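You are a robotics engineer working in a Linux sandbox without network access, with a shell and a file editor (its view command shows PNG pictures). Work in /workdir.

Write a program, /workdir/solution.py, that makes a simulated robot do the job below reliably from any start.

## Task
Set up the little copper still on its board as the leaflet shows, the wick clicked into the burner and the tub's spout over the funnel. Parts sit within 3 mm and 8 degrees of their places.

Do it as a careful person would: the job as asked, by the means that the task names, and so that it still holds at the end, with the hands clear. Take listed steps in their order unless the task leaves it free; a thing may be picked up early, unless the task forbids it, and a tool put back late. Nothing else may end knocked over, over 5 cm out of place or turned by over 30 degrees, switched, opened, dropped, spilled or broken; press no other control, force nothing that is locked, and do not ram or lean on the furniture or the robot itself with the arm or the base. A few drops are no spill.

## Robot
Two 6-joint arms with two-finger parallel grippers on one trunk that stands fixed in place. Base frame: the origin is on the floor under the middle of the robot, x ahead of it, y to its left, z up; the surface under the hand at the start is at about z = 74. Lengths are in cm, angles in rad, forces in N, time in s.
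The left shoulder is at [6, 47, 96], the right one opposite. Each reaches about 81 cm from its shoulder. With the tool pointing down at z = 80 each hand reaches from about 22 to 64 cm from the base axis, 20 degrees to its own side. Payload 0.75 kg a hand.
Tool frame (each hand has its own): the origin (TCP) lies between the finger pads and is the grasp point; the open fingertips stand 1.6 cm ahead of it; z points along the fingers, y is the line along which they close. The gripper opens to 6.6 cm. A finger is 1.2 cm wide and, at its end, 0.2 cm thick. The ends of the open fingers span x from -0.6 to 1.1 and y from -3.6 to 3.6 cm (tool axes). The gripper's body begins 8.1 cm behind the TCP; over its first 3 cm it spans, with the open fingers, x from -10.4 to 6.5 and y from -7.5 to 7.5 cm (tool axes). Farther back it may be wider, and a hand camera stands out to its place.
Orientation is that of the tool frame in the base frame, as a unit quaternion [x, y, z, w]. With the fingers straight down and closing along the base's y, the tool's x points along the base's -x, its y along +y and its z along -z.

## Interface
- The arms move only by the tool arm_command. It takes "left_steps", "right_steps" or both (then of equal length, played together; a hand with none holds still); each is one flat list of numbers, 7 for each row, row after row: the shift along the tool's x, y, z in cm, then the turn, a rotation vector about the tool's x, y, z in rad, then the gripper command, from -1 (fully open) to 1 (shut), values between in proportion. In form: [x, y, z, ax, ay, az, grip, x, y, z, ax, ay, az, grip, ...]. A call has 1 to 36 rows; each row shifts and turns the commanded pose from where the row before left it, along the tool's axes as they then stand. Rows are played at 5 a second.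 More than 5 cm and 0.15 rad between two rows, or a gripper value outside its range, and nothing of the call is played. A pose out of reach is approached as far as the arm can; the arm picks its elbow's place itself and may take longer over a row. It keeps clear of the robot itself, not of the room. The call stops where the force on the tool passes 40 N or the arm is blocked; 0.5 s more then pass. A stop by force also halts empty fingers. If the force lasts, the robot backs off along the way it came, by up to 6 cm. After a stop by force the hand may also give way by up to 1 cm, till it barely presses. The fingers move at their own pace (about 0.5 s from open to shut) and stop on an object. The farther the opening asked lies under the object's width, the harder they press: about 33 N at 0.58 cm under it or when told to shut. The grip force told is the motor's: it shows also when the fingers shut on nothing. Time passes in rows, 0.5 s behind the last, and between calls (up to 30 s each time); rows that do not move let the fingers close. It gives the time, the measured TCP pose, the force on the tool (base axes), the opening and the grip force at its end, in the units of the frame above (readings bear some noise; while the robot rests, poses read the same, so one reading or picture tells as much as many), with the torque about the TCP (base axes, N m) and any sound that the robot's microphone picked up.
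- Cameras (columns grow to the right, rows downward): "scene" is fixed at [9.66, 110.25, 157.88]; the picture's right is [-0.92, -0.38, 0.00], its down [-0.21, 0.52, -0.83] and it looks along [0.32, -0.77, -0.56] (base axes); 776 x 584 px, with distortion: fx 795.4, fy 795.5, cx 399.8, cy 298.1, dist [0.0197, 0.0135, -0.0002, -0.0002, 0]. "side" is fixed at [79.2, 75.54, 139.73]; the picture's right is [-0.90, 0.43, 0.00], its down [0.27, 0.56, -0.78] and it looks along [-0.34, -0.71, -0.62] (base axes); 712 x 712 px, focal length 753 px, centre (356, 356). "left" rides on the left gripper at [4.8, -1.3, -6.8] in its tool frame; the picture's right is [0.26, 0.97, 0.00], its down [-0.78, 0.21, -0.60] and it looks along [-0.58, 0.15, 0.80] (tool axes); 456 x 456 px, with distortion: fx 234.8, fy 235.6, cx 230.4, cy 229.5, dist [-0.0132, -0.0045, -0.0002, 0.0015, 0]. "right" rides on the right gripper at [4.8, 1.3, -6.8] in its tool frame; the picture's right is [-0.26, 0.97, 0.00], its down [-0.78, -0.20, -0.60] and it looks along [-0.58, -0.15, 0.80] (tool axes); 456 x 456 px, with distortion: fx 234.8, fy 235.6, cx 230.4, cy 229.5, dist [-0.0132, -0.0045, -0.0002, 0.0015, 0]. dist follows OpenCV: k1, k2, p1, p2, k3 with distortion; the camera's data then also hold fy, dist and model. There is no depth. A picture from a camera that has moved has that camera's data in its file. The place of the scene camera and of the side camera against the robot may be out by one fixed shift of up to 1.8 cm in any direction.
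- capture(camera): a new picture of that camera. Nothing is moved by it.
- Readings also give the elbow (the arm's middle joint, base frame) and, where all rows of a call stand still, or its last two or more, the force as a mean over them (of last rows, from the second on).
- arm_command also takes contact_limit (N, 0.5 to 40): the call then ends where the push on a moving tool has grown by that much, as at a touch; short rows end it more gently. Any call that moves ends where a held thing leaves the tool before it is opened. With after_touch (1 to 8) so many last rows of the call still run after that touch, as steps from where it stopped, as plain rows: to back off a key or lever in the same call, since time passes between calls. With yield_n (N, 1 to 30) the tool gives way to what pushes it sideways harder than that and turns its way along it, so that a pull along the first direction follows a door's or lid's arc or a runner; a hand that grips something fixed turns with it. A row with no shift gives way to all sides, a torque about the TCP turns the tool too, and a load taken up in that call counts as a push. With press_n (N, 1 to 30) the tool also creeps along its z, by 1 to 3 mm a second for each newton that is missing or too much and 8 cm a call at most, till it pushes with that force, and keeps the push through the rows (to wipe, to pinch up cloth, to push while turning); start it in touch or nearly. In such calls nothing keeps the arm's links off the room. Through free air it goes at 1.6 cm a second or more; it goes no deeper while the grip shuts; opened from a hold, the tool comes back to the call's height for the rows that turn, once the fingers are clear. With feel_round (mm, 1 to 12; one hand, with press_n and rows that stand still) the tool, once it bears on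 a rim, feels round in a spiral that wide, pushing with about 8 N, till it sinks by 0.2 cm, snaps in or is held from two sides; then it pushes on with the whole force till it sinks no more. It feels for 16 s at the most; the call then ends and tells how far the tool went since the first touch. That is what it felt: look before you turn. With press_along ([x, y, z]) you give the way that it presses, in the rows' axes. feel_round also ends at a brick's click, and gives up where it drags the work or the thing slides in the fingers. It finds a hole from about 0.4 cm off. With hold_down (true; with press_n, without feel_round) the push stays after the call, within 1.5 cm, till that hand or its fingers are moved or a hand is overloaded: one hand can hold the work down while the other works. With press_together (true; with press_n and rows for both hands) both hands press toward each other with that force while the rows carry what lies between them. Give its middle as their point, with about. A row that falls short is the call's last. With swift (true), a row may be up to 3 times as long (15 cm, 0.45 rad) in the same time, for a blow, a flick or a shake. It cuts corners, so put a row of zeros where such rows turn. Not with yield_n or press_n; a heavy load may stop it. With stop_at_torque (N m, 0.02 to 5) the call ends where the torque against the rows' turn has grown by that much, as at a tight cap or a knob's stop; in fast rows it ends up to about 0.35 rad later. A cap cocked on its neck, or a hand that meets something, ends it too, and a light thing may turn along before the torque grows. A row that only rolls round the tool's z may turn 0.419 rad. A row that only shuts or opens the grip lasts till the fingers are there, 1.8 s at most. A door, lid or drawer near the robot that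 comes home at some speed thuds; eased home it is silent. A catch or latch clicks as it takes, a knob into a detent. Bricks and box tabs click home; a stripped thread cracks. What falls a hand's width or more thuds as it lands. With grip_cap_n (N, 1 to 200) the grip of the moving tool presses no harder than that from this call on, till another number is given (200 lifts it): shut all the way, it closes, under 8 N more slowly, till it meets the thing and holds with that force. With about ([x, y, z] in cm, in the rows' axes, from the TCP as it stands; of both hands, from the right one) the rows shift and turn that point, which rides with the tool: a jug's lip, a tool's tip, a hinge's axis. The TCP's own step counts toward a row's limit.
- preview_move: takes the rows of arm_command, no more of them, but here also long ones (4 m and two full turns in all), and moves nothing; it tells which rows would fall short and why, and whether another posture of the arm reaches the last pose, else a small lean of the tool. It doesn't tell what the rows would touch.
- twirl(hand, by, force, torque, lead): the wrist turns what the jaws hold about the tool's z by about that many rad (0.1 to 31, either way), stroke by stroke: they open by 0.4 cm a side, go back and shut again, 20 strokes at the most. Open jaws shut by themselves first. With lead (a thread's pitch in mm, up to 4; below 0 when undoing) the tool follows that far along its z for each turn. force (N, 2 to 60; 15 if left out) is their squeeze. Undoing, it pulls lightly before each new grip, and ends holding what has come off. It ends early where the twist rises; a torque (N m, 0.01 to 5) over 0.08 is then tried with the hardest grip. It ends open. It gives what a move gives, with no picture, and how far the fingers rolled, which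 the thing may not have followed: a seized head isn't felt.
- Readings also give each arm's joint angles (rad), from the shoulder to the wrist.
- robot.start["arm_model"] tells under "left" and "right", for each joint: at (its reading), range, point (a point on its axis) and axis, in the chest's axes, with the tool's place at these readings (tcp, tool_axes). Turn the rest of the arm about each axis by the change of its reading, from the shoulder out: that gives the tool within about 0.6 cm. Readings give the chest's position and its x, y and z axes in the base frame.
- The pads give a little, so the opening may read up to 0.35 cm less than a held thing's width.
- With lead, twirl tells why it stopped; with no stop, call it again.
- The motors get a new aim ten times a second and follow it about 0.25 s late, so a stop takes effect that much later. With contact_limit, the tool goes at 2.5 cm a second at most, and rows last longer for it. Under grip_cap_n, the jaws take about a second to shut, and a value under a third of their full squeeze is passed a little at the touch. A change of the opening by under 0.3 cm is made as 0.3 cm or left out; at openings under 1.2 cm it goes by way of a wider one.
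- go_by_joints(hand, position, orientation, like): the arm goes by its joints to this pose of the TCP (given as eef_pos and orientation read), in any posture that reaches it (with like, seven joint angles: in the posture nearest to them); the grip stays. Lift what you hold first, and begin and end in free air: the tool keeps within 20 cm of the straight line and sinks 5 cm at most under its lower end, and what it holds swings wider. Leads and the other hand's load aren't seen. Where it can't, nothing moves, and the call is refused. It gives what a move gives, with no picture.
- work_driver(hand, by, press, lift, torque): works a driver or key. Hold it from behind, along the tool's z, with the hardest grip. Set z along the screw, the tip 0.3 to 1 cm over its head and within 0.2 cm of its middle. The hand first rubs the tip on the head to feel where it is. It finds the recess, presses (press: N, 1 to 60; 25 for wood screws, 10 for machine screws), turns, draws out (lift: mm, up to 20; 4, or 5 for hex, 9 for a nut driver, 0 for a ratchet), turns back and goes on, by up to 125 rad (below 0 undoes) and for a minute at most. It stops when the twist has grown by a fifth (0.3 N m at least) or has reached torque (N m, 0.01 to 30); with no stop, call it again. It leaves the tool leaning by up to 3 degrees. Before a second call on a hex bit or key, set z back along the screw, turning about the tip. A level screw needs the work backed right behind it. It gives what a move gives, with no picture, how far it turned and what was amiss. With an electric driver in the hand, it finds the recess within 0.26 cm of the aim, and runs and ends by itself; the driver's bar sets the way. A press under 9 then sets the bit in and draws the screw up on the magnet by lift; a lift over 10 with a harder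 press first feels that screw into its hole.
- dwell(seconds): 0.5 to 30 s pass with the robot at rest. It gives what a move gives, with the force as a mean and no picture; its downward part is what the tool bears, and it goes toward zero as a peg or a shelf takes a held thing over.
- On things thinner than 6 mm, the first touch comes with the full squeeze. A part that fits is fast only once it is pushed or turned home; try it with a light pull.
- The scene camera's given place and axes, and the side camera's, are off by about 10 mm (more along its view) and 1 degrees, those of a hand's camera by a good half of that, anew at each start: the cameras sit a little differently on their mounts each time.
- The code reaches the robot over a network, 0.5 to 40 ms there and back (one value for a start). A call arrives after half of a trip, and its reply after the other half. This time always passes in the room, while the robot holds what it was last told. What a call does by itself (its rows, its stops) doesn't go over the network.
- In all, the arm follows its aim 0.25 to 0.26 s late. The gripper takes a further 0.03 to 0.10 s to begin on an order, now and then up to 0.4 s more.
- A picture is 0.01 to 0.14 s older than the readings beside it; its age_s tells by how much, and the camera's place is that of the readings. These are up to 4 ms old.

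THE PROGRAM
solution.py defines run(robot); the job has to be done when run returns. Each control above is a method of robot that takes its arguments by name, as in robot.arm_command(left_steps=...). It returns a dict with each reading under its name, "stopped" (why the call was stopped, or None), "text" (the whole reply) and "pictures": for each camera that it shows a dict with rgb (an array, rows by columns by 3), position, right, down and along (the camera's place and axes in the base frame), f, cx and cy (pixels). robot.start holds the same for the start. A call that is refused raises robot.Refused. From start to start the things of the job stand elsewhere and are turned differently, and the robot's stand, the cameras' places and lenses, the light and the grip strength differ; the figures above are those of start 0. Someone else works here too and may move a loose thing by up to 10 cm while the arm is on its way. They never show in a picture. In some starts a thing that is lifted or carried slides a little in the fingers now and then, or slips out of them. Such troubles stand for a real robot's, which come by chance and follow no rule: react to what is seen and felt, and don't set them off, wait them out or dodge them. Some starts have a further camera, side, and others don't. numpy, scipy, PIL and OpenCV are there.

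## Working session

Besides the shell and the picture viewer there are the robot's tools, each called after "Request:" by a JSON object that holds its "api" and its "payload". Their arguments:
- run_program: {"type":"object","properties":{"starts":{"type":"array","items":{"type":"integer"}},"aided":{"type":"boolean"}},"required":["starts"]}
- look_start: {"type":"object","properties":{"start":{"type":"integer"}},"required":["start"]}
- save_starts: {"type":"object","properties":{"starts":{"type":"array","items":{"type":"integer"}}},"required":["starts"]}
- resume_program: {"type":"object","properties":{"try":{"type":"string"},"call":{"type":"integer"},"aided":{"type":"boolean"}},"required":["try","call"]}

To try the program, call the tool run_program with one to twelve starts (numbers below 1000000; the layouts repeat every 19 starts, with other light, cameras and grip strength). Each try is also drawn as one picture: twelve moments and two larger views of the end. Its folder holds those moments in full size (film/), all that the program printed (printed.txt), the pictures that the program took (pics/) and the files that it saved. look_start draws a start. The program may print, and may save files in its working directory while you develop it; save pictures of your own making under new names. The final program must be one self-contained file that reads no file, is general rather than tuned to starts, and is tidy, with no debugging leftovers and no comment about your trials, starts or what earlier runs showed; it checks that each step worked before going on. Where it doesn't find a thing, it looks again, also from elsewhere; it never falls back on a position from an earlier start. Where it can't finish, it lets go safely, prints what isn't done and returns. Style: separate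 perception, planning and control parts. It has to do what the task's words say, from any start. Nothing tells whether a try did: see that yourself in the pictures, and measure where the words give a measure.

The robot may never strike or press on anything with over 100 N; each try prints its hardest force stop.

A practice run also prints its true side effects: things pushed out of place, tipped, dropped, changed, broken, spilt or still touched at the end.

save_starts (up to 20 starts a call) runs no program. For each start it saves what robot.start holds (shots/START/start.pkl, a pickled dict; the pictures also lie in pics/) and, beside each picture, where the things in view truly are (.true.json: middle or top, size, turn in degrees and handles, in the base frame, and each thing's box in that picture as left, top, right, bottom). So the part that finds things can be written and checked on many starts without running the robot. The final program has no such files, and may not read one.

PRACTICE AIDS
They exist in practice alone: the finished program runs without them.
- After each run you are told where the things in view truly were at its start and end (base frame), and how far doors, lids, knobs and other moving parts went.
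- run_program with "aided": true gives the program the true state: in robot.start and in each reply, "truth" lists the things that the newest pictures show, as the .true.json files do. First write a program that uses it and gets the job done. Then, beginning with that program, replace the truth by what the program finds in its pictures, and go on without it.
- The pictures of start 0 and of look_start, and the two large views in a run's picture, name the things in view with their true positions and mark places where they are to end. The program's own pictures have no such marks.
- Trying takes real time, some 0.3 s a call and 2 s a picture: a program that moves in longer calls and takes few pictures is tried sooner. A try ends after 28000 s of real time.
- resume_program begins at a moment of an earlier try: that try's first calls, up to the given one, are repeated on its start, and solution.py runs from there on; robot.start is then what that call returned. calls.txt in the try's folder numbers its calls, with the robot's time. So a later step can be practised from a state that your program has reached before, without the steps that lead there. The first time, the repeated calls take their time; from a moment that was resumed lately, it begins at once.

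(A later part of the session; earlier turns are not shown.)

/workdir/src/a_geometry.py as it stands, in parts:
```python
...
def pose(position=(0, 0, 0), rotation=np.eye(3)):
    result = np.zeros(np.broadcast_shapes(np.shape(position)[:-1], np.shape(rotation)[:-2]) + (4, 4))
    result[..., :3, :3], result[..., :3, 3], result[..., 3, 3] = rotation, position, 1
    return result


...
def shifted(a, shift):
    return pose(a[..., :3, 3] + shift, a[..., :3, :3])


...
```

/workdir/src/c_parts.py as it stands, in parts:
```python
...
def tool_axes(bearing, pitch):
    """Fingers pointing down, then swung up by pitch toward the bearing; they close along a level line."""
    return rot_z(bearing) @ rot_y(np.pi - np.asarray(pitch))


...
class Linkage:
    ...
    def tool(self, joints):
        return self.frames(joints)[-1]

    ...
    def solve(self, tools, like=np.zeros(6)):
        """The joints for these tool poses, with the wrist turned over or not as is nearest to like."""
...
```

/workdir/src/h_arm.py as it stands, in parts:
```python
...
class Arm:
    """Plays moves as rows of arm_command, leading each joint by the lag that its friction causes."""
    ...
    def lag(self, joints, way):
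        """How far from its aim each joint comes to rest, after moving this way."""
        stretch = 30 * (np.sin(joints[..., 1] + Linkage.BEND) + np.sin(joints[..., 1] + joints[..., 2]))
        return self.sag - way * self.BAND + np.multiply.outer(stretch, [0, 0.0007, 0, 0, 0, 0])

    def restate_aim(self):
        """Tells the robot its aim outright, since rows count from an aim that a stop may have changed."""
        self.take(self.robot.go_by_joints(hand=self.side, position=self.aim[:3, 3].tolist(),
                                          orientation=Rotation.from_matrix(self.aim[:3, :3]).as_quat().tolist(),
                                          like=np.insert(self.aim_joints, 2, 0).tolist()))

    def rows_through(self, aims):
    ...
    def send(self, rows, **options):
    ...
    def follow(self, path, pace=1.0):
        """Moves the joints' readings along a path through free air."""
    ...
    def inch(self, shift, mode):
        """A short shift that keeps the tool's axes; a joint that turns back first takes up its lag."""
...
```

```bash
cd /workdir; cat src/c_parts.py
```

```text
# =====================================================================================
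# The kit: shapes (origin under the middle, z up), how each part is held, and where it goes
# =====================================================================================

TABLE = 74.0

SHAPES = {
    "board": [block((-15, -6.5, 0), (15, 6.5, 1.2), "walnut"),
              ring(4.53, 4.78, 1.2, 1.8, "brass", -8), ring(2.42, 2.68, 1.2, 1.8, "brass", -8),
              ring(2.14, 2.4, 1.2, 1.8, "brass", 11.5),
              Lathe([(0, 1.2), (0.78, 1.2), (0.78, 2.7), (0.6, 2.9), (0, 2.9)], "brass", pose((4, 0, 0)))],
    "holder": [block((-17.35, -2.6, 0), (17.35, 2.6, 0.7), "oak"),
               ring(0.6, 1.19, 0.7, 5.05, "oak", -2.95), ring(0.6, 1.19, 0.7, 2.12, "oak", 9.05),
               ring(0.4, 1.19, 0.7, 2.92, "oak", -8.95),
               ring(0.67, 1.19, 0.7, 2.1, "oak", -14.8), ring(0.67, 1.19, 0.7, 2.1, "oak", 14.8)],
    "leaflet": [block((-21, 0, 0), (21, 0.5, 29.7), "paper", pose((0, 0, 0.2), rot_about(0, -27 * DEG)))],
    "burner": [Lathe([(0, 0), (2.3, 0), (2.3, 2.14), (1.92, 2.6), (0.72, 2.6), (0.65, 2.46), (0.65, 1.5), (0, 1.5)],
                     "brass")],
    "wick": [Lathe([(0, 0), (0.58, 0), (0.58, 0.83), (1, 0.83), (1, 1.74), (0, 1.74)], "steel"),
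             Lathe([(0, 1.74), (0.36, 1.74), (0.36, 2.6), (0, 2.6)], "cotton")],
    "trivet": [ring(4.02, 4.4, 0, 1.16, "iron"), ring(4.02, 4.4, 5.0, 6.2, "iron")]
    + [block((4.09, -0.78, 1.16), (4.33, 0.78, 5.0), "iron", pose(rotation=rot_z(turn * DEG)))
       for turn in (45, 135, 225, 315)],
    "boiler": [Lathe([(0, 0), (3.88, 0), (3.88, 0.6), (4.74, 0.6), (5.39, 2.43), (5.28, 4.73), (4.11, 6.45),
                      (2.64, 7.28), (2.64, 8.8), (2.38, 8.8), (2.38, 6.74), (1.99, 6.74), (1.99, 6.5), (4, 5),
                      (4, 1), (0, 1)], "copper")],
    "sieve": [Lathe([(0, 0), (2.2, 0), (2.2, 0.26), (0.29, 0.26), (0.29, 2.06), (0.74, 2.06), (0.74, 2.94),
                     (0.61, 3.2), (0, 3.2)], "steel")],
    "helmet": [Lathe([(0, 0), (2.12, 0), (2.12, 0.8), (2.62, 0.8), (2.9, 2.8), (2.05, 4.42), (0.93, 5.32), (0, 5.32)],
                     "copper"),
               Lathe([(0.62, 5.32), (0.94, 5.32), (0.94, 6.6), (0.69, 6.6), (0.62, 6.45)], "brass")],
    "flask": [Lathe([(0, 0), (2, 0), (2, 3.53), (0.98, 4.37), (0.98, 5.6), (0.7, 5.6), (0.7, 4.37), (0, 4.37)],
                    "glass")],
    "funnel": [Lathe([(0, 0), (0.56, 0), (0.56, 1.0), (1.07, 1.0), (1.07, 1.35), (1.9, 2.13), (1.9, 3.1),
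                      (1.69, 3.1), (1.69, 2.08), (0, 1)], "enamel")],
    "pillar": [Lathe([(0, 0), (2.41, 0), (2.41, 1.26), (1.71, 1.7), (1.7, 6.47), (2.6, 7.18), (2.6, 7.8),
                      (1.38, 7.8), (1.38, 8.25), (1.2, 8.5), (0, 8.5)], "oak")],
    "tub": [Lathe([(0, 0), (3.57, 0), (3.57, 7.8), (3.28, 7.8), (3.28, 1.12), (0, 1.12)], "copper")]
    + tube([(3.5, 2.07), (7.1, 1.65), (7.5, 1.36), (7.5, 0.62)], 0.3, "brass"),
    "coil": [Lathe([(0, 0), (3.2, 0), (3.2, 0.29), (0, 0.29)], "copper"),
             Lathe([(2.1, 0.29), (2.89, 0.29), (2.89, 5.7), (2.1, 5.7)], "copper", rims=False),
             Lathe([(0, 6.52), (0.92, 6.52), (0.92, 8.4), (0.69, 8.4), (0.62, 8.25), (0.62, 7), (0, 7)], "brass")],
    "pipe": tube([(-6, 4.45), (-6, 6.08), (-5.87, 6.68), (-5.14, 6.97), (5.24, 5.57), (5.96, 4.76), (6, 3.81),
                  (6, 1.53)], 0.52, "copper")
    + [Lathe([(0, 6.45), (0.69, 6.45), (0.69, 9.1), (0.46, 9.1), (0.46, 7.4), (0, 7.4)], "brass", pose((-2.4, 0, 0)))]
    + [Lathe([(0, 0), (0.5, 0), (0.5, 1.19), (0.94, 1.19), (0.94, 1.55), (0, 1.55)], "brass", pose(foot))
       for foot in ((-6, 0, 2.9), (6, 0, 0))],
    "thermometer": [Lathe([(0, 0), (0.3, 0), (0.3, 2.3), (1.9, 2.3), (1.9, 3.2), (1.78, 3.4), (0, 3.4)], "steel")],
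}


@dataclass(frozen=True)
class Hold:
    """The fingers close on a band of this radius; their tips stay above height tip and reach past the contact."""
    radius: float
    tip: float
    reach: float
    wall: float = 0.0
    x: float = 0.0
    force: float = 200.0

    @property
    def width(self):
        return self.wall or 2 * self.radius


@dataclass(frozen=True)
class Seat:
    """A part's origin ends at this offset on its base, after sliding in by depth."""
    base: str
    offset: tuple
    depth: float


HOLDS = {
    "burner": Hold(2.3, 0.85, 0.55),
    "wick": Hold(1.0, 0.9, 0.35),
    "trivet": Hold(4.21, 4.9, 0.65, wall=0.38),
    "boiler": Hold(2.64, 7.4, 0.55),
    "sieve": Hold(0.74, 1.9, 0.5),
    "helmet": Hold(0.94, 5.45, 0.45),
    "flask": Hold(2.0, 2.1, 0.7, force=15.0),
    "funnel": Hold(1.9, 1.9, 0.5),
    "pillar": Hold(2.6, 6.7, 0.6),
    "tub": Hold(3.43, 6.5, 0.65, wall=0.29),
    "coil": Hold(0.92, 7.05, 0.55),
    "pipe": Hold(0.69, 7.6, 0.6, x=-2.4),
    "thermometer": Hold(1.9, 2.1, 0.5),
}

# In the leaflet's order.
SEATS = {
    "burner": Seat("board", (-8, 0, 1.2), 0.6),
    "wick": Seat("burner", (0, 0, 1.77), 0.83),
    "trivet": Seat("board", (-8, 0, 1.2), 0.6),
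    "boiler": Seat("trivet", (0, 0, 5.6), 0.6),
    "sieve": Seat("boiler", (0, 0, 6.74), 2.06),
    "helmet": Seat("boiler", (0, 0, 8.0), 0.8),
    "flask": Seat("board", (11.5, 0, 1.2), 0.6),
    "funnel": Seat("flask", (0, 0, 4.6), 1.0),
    "pillar": Seat("board", (4, 0, 1.2), 1.7),
    "tub": Seat("pillar", (0, 0, 7.8), 0.7),
    "coil": Seat("tub", (0, 0, 1.12), 6.68),
    "pipe": Seat("coil", (-6, 0, 7.21), 1.19),
    "thermometer": Seat("pipe", (-2.4, 0, 6.8), 2.3),
}

# Parts whose turn about their upright axis matters, and parts that may wait in the holder.
KEYED = ("tub", "pipe")
IN_HOLDER = {"pipe": (3.05, 0, 0.95), "thermometer": (-8.95, 0, 1.3)}

# =====================================================================================
# The robot: its hands' shapes and its arms' linkage
# =====================================================================================

SIDES = ("left", "right")
OPEN = 6.6
PLATFORM = [block((-30, -70, 60), (20.5, 70, 83.5), "robot")]


def finger_shape(sign):
    """One finger in the tool frame, with the gripper shut."""
    corner = {name: np.multiply(point, (1, sign, 1)) for name, point in dict(
        front=(0.69, 0, 1.6), back=(-0.31, 0, 1.6), front_out=(0.7, 0.14, 1.6), back_out=(-0.31, 0.15, 1.6),
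        knee=(1.74, 0.54, -3.75), knee_out=(1.75, 2.58, -3.79), heel=(-2.66, 0.64, -5.21),
        heel_out=(-2.66, 2.54, -5.21), window=(0.05, 0.19, -0.17), window_front=(0.91, 0.55, -4.26),
        window_back=(-1.76, 0.65, -5.51)).items()}
    lines = [("front", "back"), ("back", "heel"), ("front_out", "knee_out"), ("front", "knee"),
             ("window", "window_front"), ("window", "window_back")]
    root = [(x, sign * y, z) for y in (0.75, 2.9)
            for x, z in ((1.85, -3.85), (2.9, -5.1), (2.65, -8.2), (-2.05, -8.2), (-2.75, -6.2), (-2.66, -5.21))]
    blade = [point for name, point in corner.items() if not name.startswith("window")]
    return [Convex(blade, "robot", [(corner[a], corner[b]) for a, b in lines]), Convex(root, "robot")]


def palm_shape(camera_y):
    """The rail, the camera, the box on the far side and the motor."""
    return [block((-2.6, -7.5, -11.3), (2.6, 7.5, -8.1), "robot"),
            block((2.6, camera_y - 1.3, -10.6), (6.5, camera_y + 1.3, -8.1), "robot"),
            block((-10.6, -2.6, -15), (-2.6, 2.6, -9.5), "robot"),
            block((-3, -3.5, -22), (3, 3.5, -11.3), "robot")]


FINGERS = {sign: finger_shape(sign) for sign in (1, -1)}
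PALMS = {"left": palm_shape(-1.3), "right": palm_shape(1.3)}
LIMB = [Lathe([(0, -2), (4, -2), (4, 32), (0, 32)], "robot")]


def tool_axes(bearing, pitch):
    """Fingers pointing down, then swung up by pitch toward the bearing; they close along a level line."""
    return rot_z(bearing) @ rot_y(np.pi - np.asarray(pitch))


@dataclass(frozen=True)
class Linkage:
    """One arm: the pose of its shoulder, and what is to be added to its six joints' readings."""
    sign: int
    base: np.ndarray
    offsets: np.ndarray

    UPPER, BEND, FORE, HAND = np.hypot(30, 5.955), np.arctan2(5.955, 30), 30.0, 19.98
    LOW = np.array([-1.75, -1.815, 0.58, -3.054, -1.832, -3.054])
    HIGH = np.array([1.75, 1.221, 3.0, 3.054, 2.199, 3.054])

    @classmethod
    def nominal(cls, side):
        sign = -1 if side == "left" else 1
        return cls(sign, pose((6, -47 * sign, 96)), np.zeros(6))

    def frames(self, joints):
        """For each row of joints: the six joints' frames, each after its own turn."""
        q = np.moveaxis(joints + self.offsets, -1, 0)
        waist = self.base @ pose(rotation=rot_z(self.sign * q[0]))
        upper = waist @ pose(rotation=rot_y(q[1] + self.BEND))
        fore = upper @ pose(self.UPPER * UP, rot_y(q[2] - self.BEND))
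        roll = fore @ pose(self.FORE * UP, rot_z(self.sign * q[3]))
        bend = roll @ pose(rotation=rot_y(q[4]))
        return waist, upper, fore, roll, bend, bend @ pose(self.HAND * UP, rot_z(self.sign * q[5]))

    def tool(self, joints):
        return self.frames(joints)[-1]

    def twists(self, joints):
        """The tool's twist for a turn of each joint, as columns."""
        frames = np.array(self.frames(joints))
        axes = frames[np.arange(6), :3, [2, 1, 1, 2, 1, 2]] * np.array([self.sign, 1, 1] + [self.sign, 1, self.sign])[:, None]
        return np.c_[np.cross(frames[:, :3, 3], axes), axes].T

    def solve(self, tools, like=np.zeros(6)):
        """The joints for these tool poses, with the wrist turned over or not as is nearest to like."""
        local = inverse(self.base) @ tools
        wrist = local[..., :3, 3] - self.HAND * local[..., :3, 2]
        bearing, level = heading(wrist), np.hypot(wrist[..., 0], wrist[..., 1])
        cosine = (level ** 2 + wrist[..., 2] ** 2 - self.UPPER ** 2 - self.FORE ** 2) / (2 * self.UPPER * self.FORE)
        elbow = np.arccos(np.clip(cosine, -1, 1))
        upper = np.arctan2(level, wrist[..., 2]) - np.arctan2(np.sin(elbow), self.UPPER / self.FORE + np.cos(elbow))
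        rest = np.swapaxes(rot_z(bearing) @ rot_y(upper + elbow), -1, -2) @ local[..., :3, :3]
        plain = np.stack([self.sign * bearing, upper - self.BEND, elbow + self.BEND,
                          self.sign * heading(rest[..., 2]), np.arccos(np.clip(rest[..., 2, 2], -1, 1)),
                          self.sign * np.arctan2(rest[..., 2, 1], -rest[..., 2, 0])], -1)
        plain, over = (wrap(q - self.offsets) for q in (plain, plain * [1, 1, 1, 1, -1, 1] + [0, 0, 0, np.pi, 0, np.pi]))
        nearer = ((plain - like) ** 2 - (over - like) ** 2) @ [0, 0, 0, 2, 1, 1] < 0
        return np.where(nearer[..., None], plain, over)

    def room(self, joints):
        """How far the joints stay from their limits; the elbow's limit keeps the arm from stretching out."""
        return np.minimum(joints - self.LOW, self.HIGH - joints).min(-1)
```

```bash
cd /workdir; cat src/d_picture.py src/h_arm.py; cat dev/load.py; cat solution.py
```

```text
# =====================================================================================
# Perception: pictures, and where a model's edges lie in them
# =====================================================================================

EDGE_COLOURS = np.array([[0.33, 0.33, 0.33], [0.75, -0.75, 0.0], [0.3, 0.3, -0.6]], np.float32)


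class Picture:
    def __init__(self, camera, data):
        self.camera = camera
        self.rgb = np.asarray(data["rgb"])
        self.size = np.array(self.rgb.shape[1::-1])
        self.focal = np.array([data["f"], data.get("fy", data["f"])])
        self.centre = np.array([data["cx"], data["cy"]])
        self.dist = np.array(data.get("dist", np.zeros(5)), float)
        u, _, v = np.linalg.svd(np.c_[data["right"], data["down"], data["along"]])
        self.told = pose(data["position"], u @ v)
        self.contrast = cv2.GaussianBlur(self.rgb.astype(np.float32) @ EDGE_COLOURS.T, (0, 0), 0.5)

    def project(self, view, points):
        """Pixels of points for a camera at pose view; those out of the lens's range land far outside."""
        local = (np.asarray(points) - view[:3, 3]) @ view[:3, :3]
        x, y = np.moveaxis(local[..., :2] / np.maximum(local[..., 2:], 1e-3), -1, 0)
        r2 = x * x + y * y
        k1, k2, p1, p2, k3 = self.dist
        gain = 1 + r2 * (k1 + r2 * (k2 + r2 * k3))
        bent = np.stack([x * gain + 2 * p1 * x * y + p2 * (r2 + 2 * x * x),
                         y * gain + 2 * p2 * x * y + p1 * (r2 + 2 * y * y)], -1)
        return np.where(((r2 < 3) & (local[..., 2] > 0.5))[..., None], bent * self.focal + self.centre, -1e4)

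    def rays(self, view, pixels):
        matrix = np.array([[self.focal[0], 0, self.centre[0]], [0, self.focal[1], self.centre[1]], [0, 0, 1]])
        flat = cv2.undistortPoints(np.asarray(pixels, float).reshape(-1, 1, 2), matrix, self.dist).reshape(-1, 2)
        return unit(np.c_[flat, np.ones(len(flat))]) @ view[:3, :3].T

    def holds(self, pixels, border=3):
        return ((pixels > border) & (pixels < self.size - 1 - border)).all(-1)

    def edge_strength(self, pixels, normals, offsets):
        """The colour's slope across each edge point, at these offsets along its normal."""
        spots = pixels[:, None] + offsets[:, None] * normals[:, None]
        along = normals[:, None, ::-1] * [1, -1]
        slope = 0
        for side in (-1.3, 0, 1.3):
            for sign in (-1, 1):
                at = (spots + side * along + sign * 0.6 * normals[:, None]).astype(np.float32)
                slope = slope + sign * cv2.remap(self.contrast, at, None, cv2.INTER_CUBIC,
                                                 borderMode=cv2.BORDER_REPLICATE)
        return np.linalg.norm(slope, axis=-1) / 3.6


class Outline:
    """The visible edge points of some bodies, each a list of solids with a pose."""

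    def __init__(self, picture, view, bodies, wanted, step=4.0):
        self.picture = picture
        eye, focal = view[:3, 3], picture.focal[0]
        solids = [(solid, place @ solid.place) for shape, place in bodies.values() for solid in shape]
        found = []
        for index, name in enumerate(wanted):
            shape, body_place = bodies[name]
            for number, solid in enumerate(shape):
                place = body_place @ solid.place
                offset = apply(place, solid.middle) - eye
                distance = np.linalg.norm(offset)
                if offset @ view[:3, 2] < 0.55 * distance - solid.reach:
                    continue
                for points, tangents, outward, contour in solid.edges(apply(inverse(place), eye), step * distance / focal):
                    found.append(np.c_[apply(place, points), tangents @ place[:3, :3].T, outward @ place[:3, :3].T,
                                       contour, np.full((len(points), 2), (index, number))])
        table = np.vstack(found + [np.zeros((0, 12))])
        table = table[picture.holds(picture.project(view, table[:, :3]))]
        sight = table[:, :3] + 0.03 * table[:, 6:9] - eye
        table = table[cast(solids, eye, unit(sight))[0] > np.linalg.norm(sight, axis=1) - 0.12]
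        points = table[:, :3]
        pixels = picture.project(view, points)
        slopes = np.stack([picture.project(view, points + 0.01 * axis) - pixels for axis in np.eye(3)], -1) / 0.01
        normals = unit(np.einsum("nij,nj->ni", slopes, table[:, 3:6]))[:, ::-1] * [1, -1]
        contour = table[:, 9] > 0
        keep = ~self._crowded(pixels, normals, contour, step)
        self.points, self.pixels, self.normals, self.contour = points[keep], pixels[keep], normals[keep], contour[keep]
        self.body, self.solid = table[keep, 10].astype(int), table[keep, 11].astype(int)
        pull = np.einsum("ni,nij->nj", self.normals, slopes[keep])
        self.by_twist = np.c_[pull, np.cross(self.points, pull)]

    @staticmethod
    def _crowded(pixels, normals, contour, step):
        """Creases that run so close beside another edge that the picture blurs the two into one."""
        crowded = np.zeros(len(pixels), bool)
        if len(pixels):
            a, b = cKDTree(pixels).query_pairs(step, output_type="ndarray").T
            gap = np.abs(((pixels[a] - pixels[b]) * normals[a]).sum(1))
            close = (np.abs((normals[a] * normals[b]).sum(1)) > 0.9) & (gap > 0.5) & (gap < 2.5)
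            crowded[a[close]] = crowded[b[close]] = True
        return crowded & ~contour

    def candidates(self, reach, count=4):
        """For each point: the offsets of the strongest picture edges along its normal, and their worth."""
        if not len(self.pixels):
            return np.zeros((0, count)), np.zeros((0, count))
        offsets = np.arange(-reach - 0.5, reach + 0.6, 0.5)
        strength = self.picture.edge_strength(self.pixels, self.normals, offsets)
        left, middle, right = strength[:, :-2], strength[:, 1:-1], strength[:, 2:]
        peak = np.where((middle > left) & (middle >= right), middle, 0)
        where = offsets[1:-1] + 0.25 * (left - right) / np.minimum(left + right - 2 * middle, -1e-6) * (peak > 0)
        best = np.argsort(-peak, axis=1)[:, :count]
        peak, where = np.take_along_axis(peak, best, 1), np.take_along_axis(where, best, 1)
        worth = peak ** 2 / (peak ** 2 + 4.0 ** 2) * np.sqrt(peak / (peak[:, :1] + 1e-6))
        return where, worth * np.where(self.contour, 1.0, 0.6)[:, None]


def soft_match(where, worth, moved, blur):
    """Each point's likely edge offset, and its weight, once the points have moved by so many pixels."""
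    likely = worth * np.exp(-0.5 * ((where - moved[:, None]) / blur) ** 2)
    total = likely.sum(1)
    return (likely * where).sum(1) / (total + 1e-9), total / (total + 0.25)

# =====================================================================================
# Control: driving the soft joints
# =====================================================================================


class Trouble(Exception):
    """A step did not work."""


class Arm:
    """Plays moves as rows of arm_command, leading each joint by the lag that its friction causes."""

    ROW_SHIFT, ROW_TURN = 4.6, 0.14
    BAND = np.array([2.7, 19, 7, 2, 2, 2]) * 1e-3

    def __init__(self, robot, side):
        self.robot, self.side, self.linkage = robot, side, Linkage.nominal(side)
        self.grip, self.way = -1.0, np.zeros(6)
        self.sag = np.array([0, -10, 0, 0, 0, 0]) * 1e-3
        self.take(robot.start)
        self.aim = self.linkage.tool(self.joints - self.lag(self.joints, 0))

    def take(self, reply):
        self.reply = reply
        self.joints = np.array(reply[self.side + "_joint angles"])[[0, 1, 3, 4, 5, 6]]
        self.width = reply[self.side + "_gripper_width"]

    @property
    def aim_joints(self):
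        return self.linkage.solve(self.aim, self.joints)

    def lag(self, joints, way):
        """How far from its aim each joint comes to rest, after moving this way."""
        stretch = 30 * (np.sin(joints[..., 1] + Linkage.BEND) + np.sin(joints[..., 1] + joints[..., 2]))
        return self.sag - way * self.BAND + np.multiply.outer(stretch, [0, 0.0007, 0, 0, 0, 0])

    def restate_aim(self):
        """Tells the robot its aim outright, since rows count from an aim that a stop may have changed."""
        self.take(self.robot.go_by_joints(hand=self.side, position=self.aim[:3, 3].tolist(),
                                          orientation=Rotation.from_matrix(self.aim[:3, :3]).as_quat().tolist(),
                                          like=np.insert(self.aim_joints, 2, 0).tolist()))

    def rows_through(self, aims):
        rows = []
        for aim in aims:
            step = inverse(self.aim) @ aim
            shift, turn = step[:3, 3].round(2), rot_log(step[:3, :3]).round(5)
            rows.append([*shift.tolist(), *turn.tolist(), self.grip])
            self.aim = self.aim @ pose(shift, rot_exp(turn))
        return rows

    def rows_to(self, joints, pace=1.0):
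        start = self.aim_joints
        for count in range(1, 400):
            aims = self.linkage.tool(np.linspace(start, joints, count + 1))
            steps = inverse(aims[:-1]) @ aims[1:]
            if max(np.linalg.norm(steps[:, :3, 3], axis=1).max() / self.ROW_SHIFT,
                   np.linalg.norm(rot_log(steps[:, :3, :3]), axis=1).max() / self.ROW_TURN) < pace:
                break
        return self.rows_through(aims[1:])

    def send(self, rows, **options):
        for first in range(0, len(rows), 36):
            steps = [number for row in rows[first:first + 36] for number in row]
            self.take(self.robot.arm_command(**{self.side + "_steps": steps}, **options))
            if self.reply["stopped"] or "out of reach" in self.reply["text"]:
                reason = self.reply["stopped"] or "out of reach"
                self.way = np.zeros(6)
                self.aim = self.linkage.tool(self.joints - self.lag(self.joints, 0))
                self.restate_aim()
                raise Trouble(f"the {self.side} arm stopped: {reason}")

    def follow(self, path, pace=1.0):
        """Moves the joints' readings along a path through free air."""
        path = np.array(path)
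        steps = np.diff(np.r_[[self.joints], path], axis=0)
        ways = np.clip(steps / (0.25 * self.BAND), -1, 1)
        self.send([row for aim in path - self.lag(path, ways) for row in self.rows_to(aim, pace)])
        self.way = ways[-1]
        surprise = self.joints - self.aim_joints - self.lag(self.joints, self.way)
        self.sag = self.sag + np.abs(self.way) * [0.3, 0.7, 0.7, 0.2, 0.2, 0.2] * surprise

    def inch(self, shift, mode):
        """A short shift that keeps the tool's axes; a joint that turns back first takes up its lag."""
        step = self.linkage.solve(shifted(self.linkage.tool(self.joints), shift), self.joints) - self.joints
        way = np.where(np.abs(step) > 0.0004, np.sign(step), self.way)
        lead = (way - self.way) * self.BAND * [mode != 'A', 1, 1, 0, 0, 0]
        self.way = way
        rows = []
        if lead.any():
            led = self.linkage.tool(self.aim_joints + lead)
            if mode == 'C':
                led = pose(self.linkage.tool(self.aim_joints + lead * [0, 1, 1, 0, 0, 0])[:3, 3] + lead[0] * self.linkage.sign * np.cross(UP, self.aim[:3, 3] - self.linkage.base[:3, 3]), self.linkage.tool(self.aim_joints + lead * [0, 1, 1, 0, 0, 0])[:3, :3])
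            rows = self.rows_through([led])
        count = int(np.linalg.norm(shift) / 0.4) + 1
        self.send(rows + self.rows_through(shifted(self.aim, np.linspace(0, shift, count + 1)[1:])))

    def set_opening(self, opening, force=200.0):
        self.grip = float(np.clip(1 - 2 * opening / OPEN, -1, 1))
        self.send([[0, 0, 0, 0, 0, 0, self.grip]], grip_cap_n=force)
import glob,sys,pickle,os,time
for _f in sorted(glob.glob('/workdir/src/*.py')):
    exec(compile(open(_f).read(),_f,'exec'))
np.set_printoptions(precision=1,suppress=True,linewidth=170)
exec(open('/workdir/dev/load.py').read())
def run(robot):
    out=[]; f=open('log.txt','w')
    A={h:Arm(robot,h) for h in SIDES}
    def told(a):
        d=robot.capture(camera=a.side)['pictures'][a.side]; return Picture(a.side,d).told
    for h in SIDES:
        a=A[h]; sg=1 if h=='left' else -1; a.restate_aim()
        a.follow([a.linkage.solve(pose((30,38*sg,103),tool_axes(0,.1)))])
    for h in SIDES:
      a=A[h]; sg=1 if h=='left' else -1; L=a.linkage; M=inverse(L.tool(a.joints))@told(a)
      def now():
          a.joints=L.solve(told(a)@inverse(M),a.joints); return L.tool(a.joints)
      for mode in 'ABC':
        rng=np.random.default_rng(len(h))
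        for k in range(5):
            T=pose((rng.uniform(45,54),sg*rng.uniform(3,20),rng.uniform(91,94)),tool_axes(-sg*rng.uniform(.3,.9),rng.uniform(.5,.65)))
            a.follow([L.solve(pose((35,30*sg,100),tool_axes(0,.3)))]+[L.solve(shifted(T,(0,0,z))) for z in (5,2.5,0)]); N=now(); e=difference(N,T); out.append((mode,-1,e))
            print(h,mode,'transit',e*[10,10,10,1e3,1e3,1e3],a.sag*1e3,file=f); p=T[:3,3].copy()
            for j,(dz,sd) in enumerate(((1.2,.15),(.8,.05),(.5,.03),(.6,.0),(.6,0))):
                p=p+np.r_[rng.normal(0,sd,2),-dz]; a.inch(p-N[:3,3],mode); N=now(); e=difference(N,pose(p,T[:3,:3])); out.append((mode,j,e))
                print('    ',e*[10,10,10,1e3,1e3,1e3],a.way,file=f)
      a.follow([a.linkage.solve(pose((30,38*sg,103),tool_axes(0,.1)))])
    for mode in 'ABC':
      for j in range(-1,5):
        E=np.array([o[2] for o in out if o[0]==mode and o[1]==j]); print(mode,j,'rms',np.sqrt((E**2).mean(0))*[10,10,10,1e3,1e3,1e3],file=f)
    f.close()
```

View /workdir/start0/pics/000_scene.png

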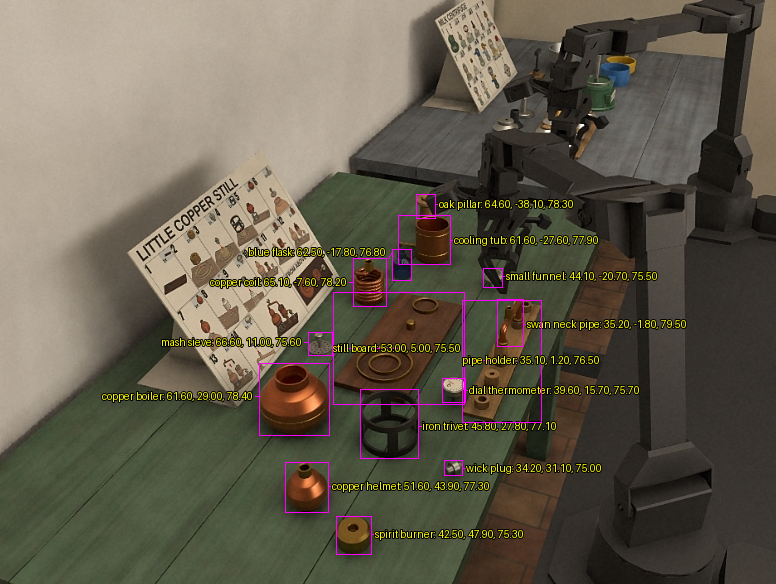

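View /workdir/start0/pics/000_left.png

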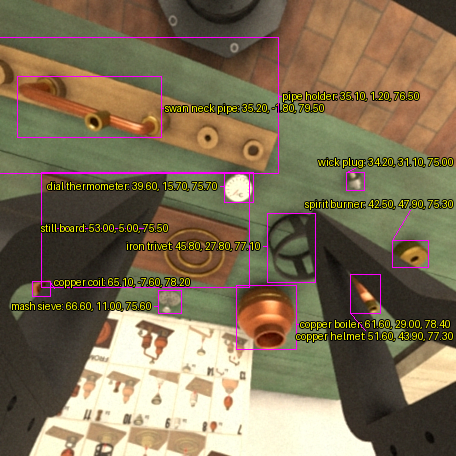

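```bash
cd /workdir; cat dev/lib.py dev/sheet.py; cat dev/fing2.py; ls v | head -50
```

```text
import sys,pickle,glob,os
sys.path.insert(0,'/workdir/dev')
for _f in ('src/a_geometry.py','src/b_shapes.py','src/d_picture.py','dev/models0.py'):
    exec(compile(open('/workdir/'+_f).read(),_f,'exec'))
from sheet import sheet
np.set_printoptions(precision=2,suppress=True,linewidth=170)
SHORT={'plug':'wick'}
def truth_poses(T):
    out={}
    for t in T:
        n=t['name'].split()[-1]; n=SHORT.get(n,n)
        c=np.array(t['centre']); R=rot_z(t['yaw']*DEG); p=np.r_[c[:2],t['foot_top_z'][0]]
        if n=='tub': p=p-2.1*R[:,0]
        if n=='wick' and t['tilt']: R=R@rot_y(t['tilt']*DEG); p=c-1.3*R[:,2]
        out[n]=pose(p,R)
    return out
def draw(pic,o,centre=None,half=110,zoom=3,flip=True,where=None,gain=1.):
    im=cv2.convertScaleAbs(pic.rgb[...,::-1].copy(),alpha=gain)
    if centre is None: centre=pic.size/2
    M=np.array([[zoom,0,zoom*(half-centre[0])],[0,zoom,zoom*(half-centre[1])]],float)
    if flip: M=np.array([[-zoom,0,zoom*(half+centre[0])],[0,-zoom,zoom*(half+centre[1])]],float)
    im=cv2.warpAffine(im,M,(int(2*half*zoom),)*2,flags=cv2.INTER_CUBIC)
    if o is not None:
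      for p,c in zip(o.pixels,o.contour):
        q=M[:,:2]@p+M[:,2]
        if (q>-5).all() and (q<2*half*zoom+5).all(): cv2.circle(im,tuple((q*16).astype(int).tolist()),16,(255,255,0) if c else (255,0,255),-1,cv2.LINE_AA,4)
    return im
def shift_search(pic,o,sel,R=25):
    g=np.stack([cv2.Sobel(pic.contrast,-1,1,0),cv2.Sobel(pic.contrast,-1,0,1)],-1)/8
    maps=[]
    for k in range(8):
        n=np.array([np.cos(k*np.pi/8),np.sin(k*np.pi/8)]); a=np.linalg.norm(g@n,axis=-1); b=np.linalg.norm(g@(n[::-1]*[1,-1]),axis=-1)
        s=np.maximum(a-b,0); maps.append(np.pad(cv2.GaussianBlur((s/(s+5)).astype(np.float32),(0,0),1.),R))
    sc=np.zeros((2*R+1,2*R+1))
    for p,n in zip(o.pixels[sel].round().astype(int),o.normals[sel]):
        sc+=maps[int(round(heading(n)/np.pi*8))%8][p[1]:p[1]+2*R+1,p[0]:p[0]+2*R+1]
    i=np.unravel_index(sc.argmax(),sc.shape); return np.array([i[1]-R,i[0]-R])
def fit_view(pic,view,bodies,wanted,sig=(1.,.06),blurs=(5,3,2,1.2),prior=None):
    prior=view if prior is None else prior
    for bl in blurs:
        o=Outline(pic,view,bodies,wanted); wh,wo=o.candidates(round(2.5*bl+1))
        J=-o.by_twist@adjoint(view[:3,3]); W=np.diag([sig[0]**-2]*3+[sig[1]**-2]*3); d=np.zeros(6); e=difference(view,prior)
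        for it in range(6):
            m,w=soft_match(wh,wo,J@d,bl); w=w/bl**2*.3
            d=np.linalg.solve(J.T@(J*w[:,None])+W,J.T@(w*m)-W@e)
        view=nudged(view,d)
    m,w=soft_match(wh,wo,J@d,1.)
    return view,w.mean() if len(w) else 0
import cv2,numpy as np,pickle,sys
def sheet(ims,out,n=5):
    ims=list(ims)
    while len(ims)%n: ims.append(np.zeros_like(ims[0]))
    cv2.imwrite(out,np.vstack([np.hstack(ims[i:i+n]) for i in range(0,len(ims),n)]))
if __name__=='__main__':
    S=pickle.load(open(sys.argv[1],'rb')); names=sys.argv[2].split(',')
    ims=[]
    for i,s in enumerate(S):
        if any(n in s['tag'][0] for n in names):
            im=s['pic']['rgb'][::-1,::-1,::-1][88:368,88:368]
            im=cv2.resize(im,(390,390),interpolation=cv2.INTER_CUBIC)
            cv2.putText(im,f"{i} {s['tag'][1]}",(5,20),0,.6,(255,255,255),1); ims.append(im)
    sheet(ims,'/workdir/v/a.png')
from lib import *
data,mount,NOM,V=pickle.load(open('fing.pkl','rb'))
sh=np.array([.35,0,-.7]); F={k:np.array(v,float)+sh for k,v in FING.items()}; F0={k:v.copy() for k,v in F.items()}
V=[shifted(v,sh) for v in V]; keys=list(F); nF=3*len(keys)
def bodies(w,F): return {'a':(finger(1,F),pose((0,w/2,0))),'b':(finger(-1,F),pose((0,-w/2,0)))}
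for bl in (4,3,3,2,2,2,1.5,1.5,1,1,1,1):
    N=nF+6*len(V); H=np.zeros((N,N)); b=np.zeros(N); R=[[] for _ in FLINES]
    for g,pic,w in data:
        o=Outline(pic,V[g],bodies(w,F),['a','b']); wh,wo=o.candidates(round(2.5*bl+1)); m,wt=soft_match(wh,wo,np.zeros(len(wh)),bl)
        s=np.where(o.body==0,1,-1); M=np.c_[np.ones(len(s)),s,np.ones(len(s))]; P=o.points*M-[0,w/2,0]
        J=np.zeros((len(s),N)); J[:,nF+6*g:nF+6*g+6]=-o.by_twist@adjoint(V[g][:3,3])
        for li,(a,c) in enumerate(FLINES):
            t=(P-F[a])@(F[c]-F[a])/((F[c]-F[a])**2).sum(); on=np.linalg.norm(F[a]+t[:,None]*(F[c]-F[a])-P,axis=1)<1e-4
            for k,ww in ((a,1-t),(c,t)): J[on,3*keys.index(k):3*keys.index(k)+3]+=(o.by_twist[:,:3]*M*ww[:,None])[on]
            R[li]+=list(zip(m[on],wt[on]))
        H+=J.T@(J*wt[:,None])*.3; b+=J.T@(wt*m)*.3
    for i,k in enumerate(keys):
        W=np.ones(3)/.15**2
        if k in('tp','tm'): W[2]=1e5; W[1]=1e5
        if k=='tp': W[0]=1e5
        H[range(3*i,3*i+3),range(3*i,3*i+3)]+=W; b[3*i:3*i+3]-=W*(F[k]-F0[k])
    for g,(h,_) in enumerate(mount):
        W=np.array([4.]*3+[.008**-2]*3); ix=range(nF+6*g,nF+6*g+6); H[ix,ix]+=W; b[ix]-=W*difference(V[g],NOM[h])
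    d=np.linalg.solve(H,b)
    for i,k in enumerate(keys): F[k]=F[k]+d[3*i:3*i+3]
    V=[nudged(v,d[nF+6*g:nF+6*g+6]) for g,v in enumerate(V)]
for l,r in zip(FLINES,R): r=np.array(r); print(l,len(r),r[:,1].mean().round(2),np.sqrt((r[:,0]**2*r[:,1]).sum()/r[:,1].sum()).round(2))
print({k:tuple(v.round(2).tolist()) for k,v in F.items()})
D=np.array([difference(v,NOM[h])*[1,1,1,57.3,57.3,57.3] for v,(h,_) in zip(V,mount)]); print(D.mean(0),D.std(0),np.abs(D).max(0)); print(D[20:22])
pickle.dump((F,V,NOM),open('fing2.pkl','wb'))
sheet([draw(pic,Outline(pic,V[g],bodies(w,F),['a','b']),half=228,zoom=1,gain=1.7) for g,pic,w in [data[i] for i in (3,13,23,25,42,44,49,52)]],'/workdir/v/a.png',4)
a.png
b.png
m0.png
m1.png
m2.png
```

```bash
cd /workdir; python - <<'E'
s=open('src/h_arm.py').read()
a=s.index('    def inch(');b=s.index('    def set_opening')
s=s[:a]+'''    def inch(self, shift, **options):
        """A short shift that keeps the tool's axes; a big joint that turns back first takes up its lag."""
        step = self.linkage.solve(shifted(self.linkage.tool(self.joints), shift), self.joints) - self.joints
        way = np.where(np.abs(step) > 0.0004, np.sign(step), self.way)
        lead = (way - self.way) * self.BAND * [1, 1, 1, 0, 0, 0]
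        self.way = way
        rows = self.rows_through([self.linkage.tool(self.aim_joints + lead)]) if lead.any() else []
        count = int(np.linalg.norm(shift) / 0.4) + 1
        self.send(rows + self.rows_through(shifted(self.aim, np.linspace(0, shift, count + 1)[1:])), **options)

'''+s[b:]
open('src/h_arm.py','w').write(s)
E
cat > solution.py <<'E'
exec(open('/workdir/dev/load.py').read())
def run(robot):
    A={h:Arm(robot,h) for h in SIDES}; S=[]
    def shot(a):
        r=robot.capture(camera=a.side)
        S.append(dict(side=a.side,pic=r['pictures'][a.side],truth=r.get('truth'),joints={h:A[h].joints for h in SIDES},width={h:A[h].width for h in SIDES}))
    def go(a,x,y,z,b,p): a.follow([a.linkage.solve(pose((x,-a.linkage.sign*y,z),tool_axes(a.linkage.sign*b,p)),a.joints)])
    for a in A.values():
        a.restate_aim(); go(a,32,40,103,0,.1)
    for a in A.values():
        for (x,y,b,p,w) in ((37,42,0,-.17,6.6),(37,14,0.1,-.17,3.5),(49,14,0.2,.28,6.6),(50,42,0,.26,1.0)):
            a.grip=1-2*w/OPEN; go(a,x,y,101,b,p); shot(a)
        a.grip=-1.; go(a,32,40,103,0,.1)
    r=robot.capture(camera='scene')
    pickle.dump(dict(start=robot.start,shots=S,last=r),open('survey.pkl','wb'))
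E
```

```text
(no output)
```

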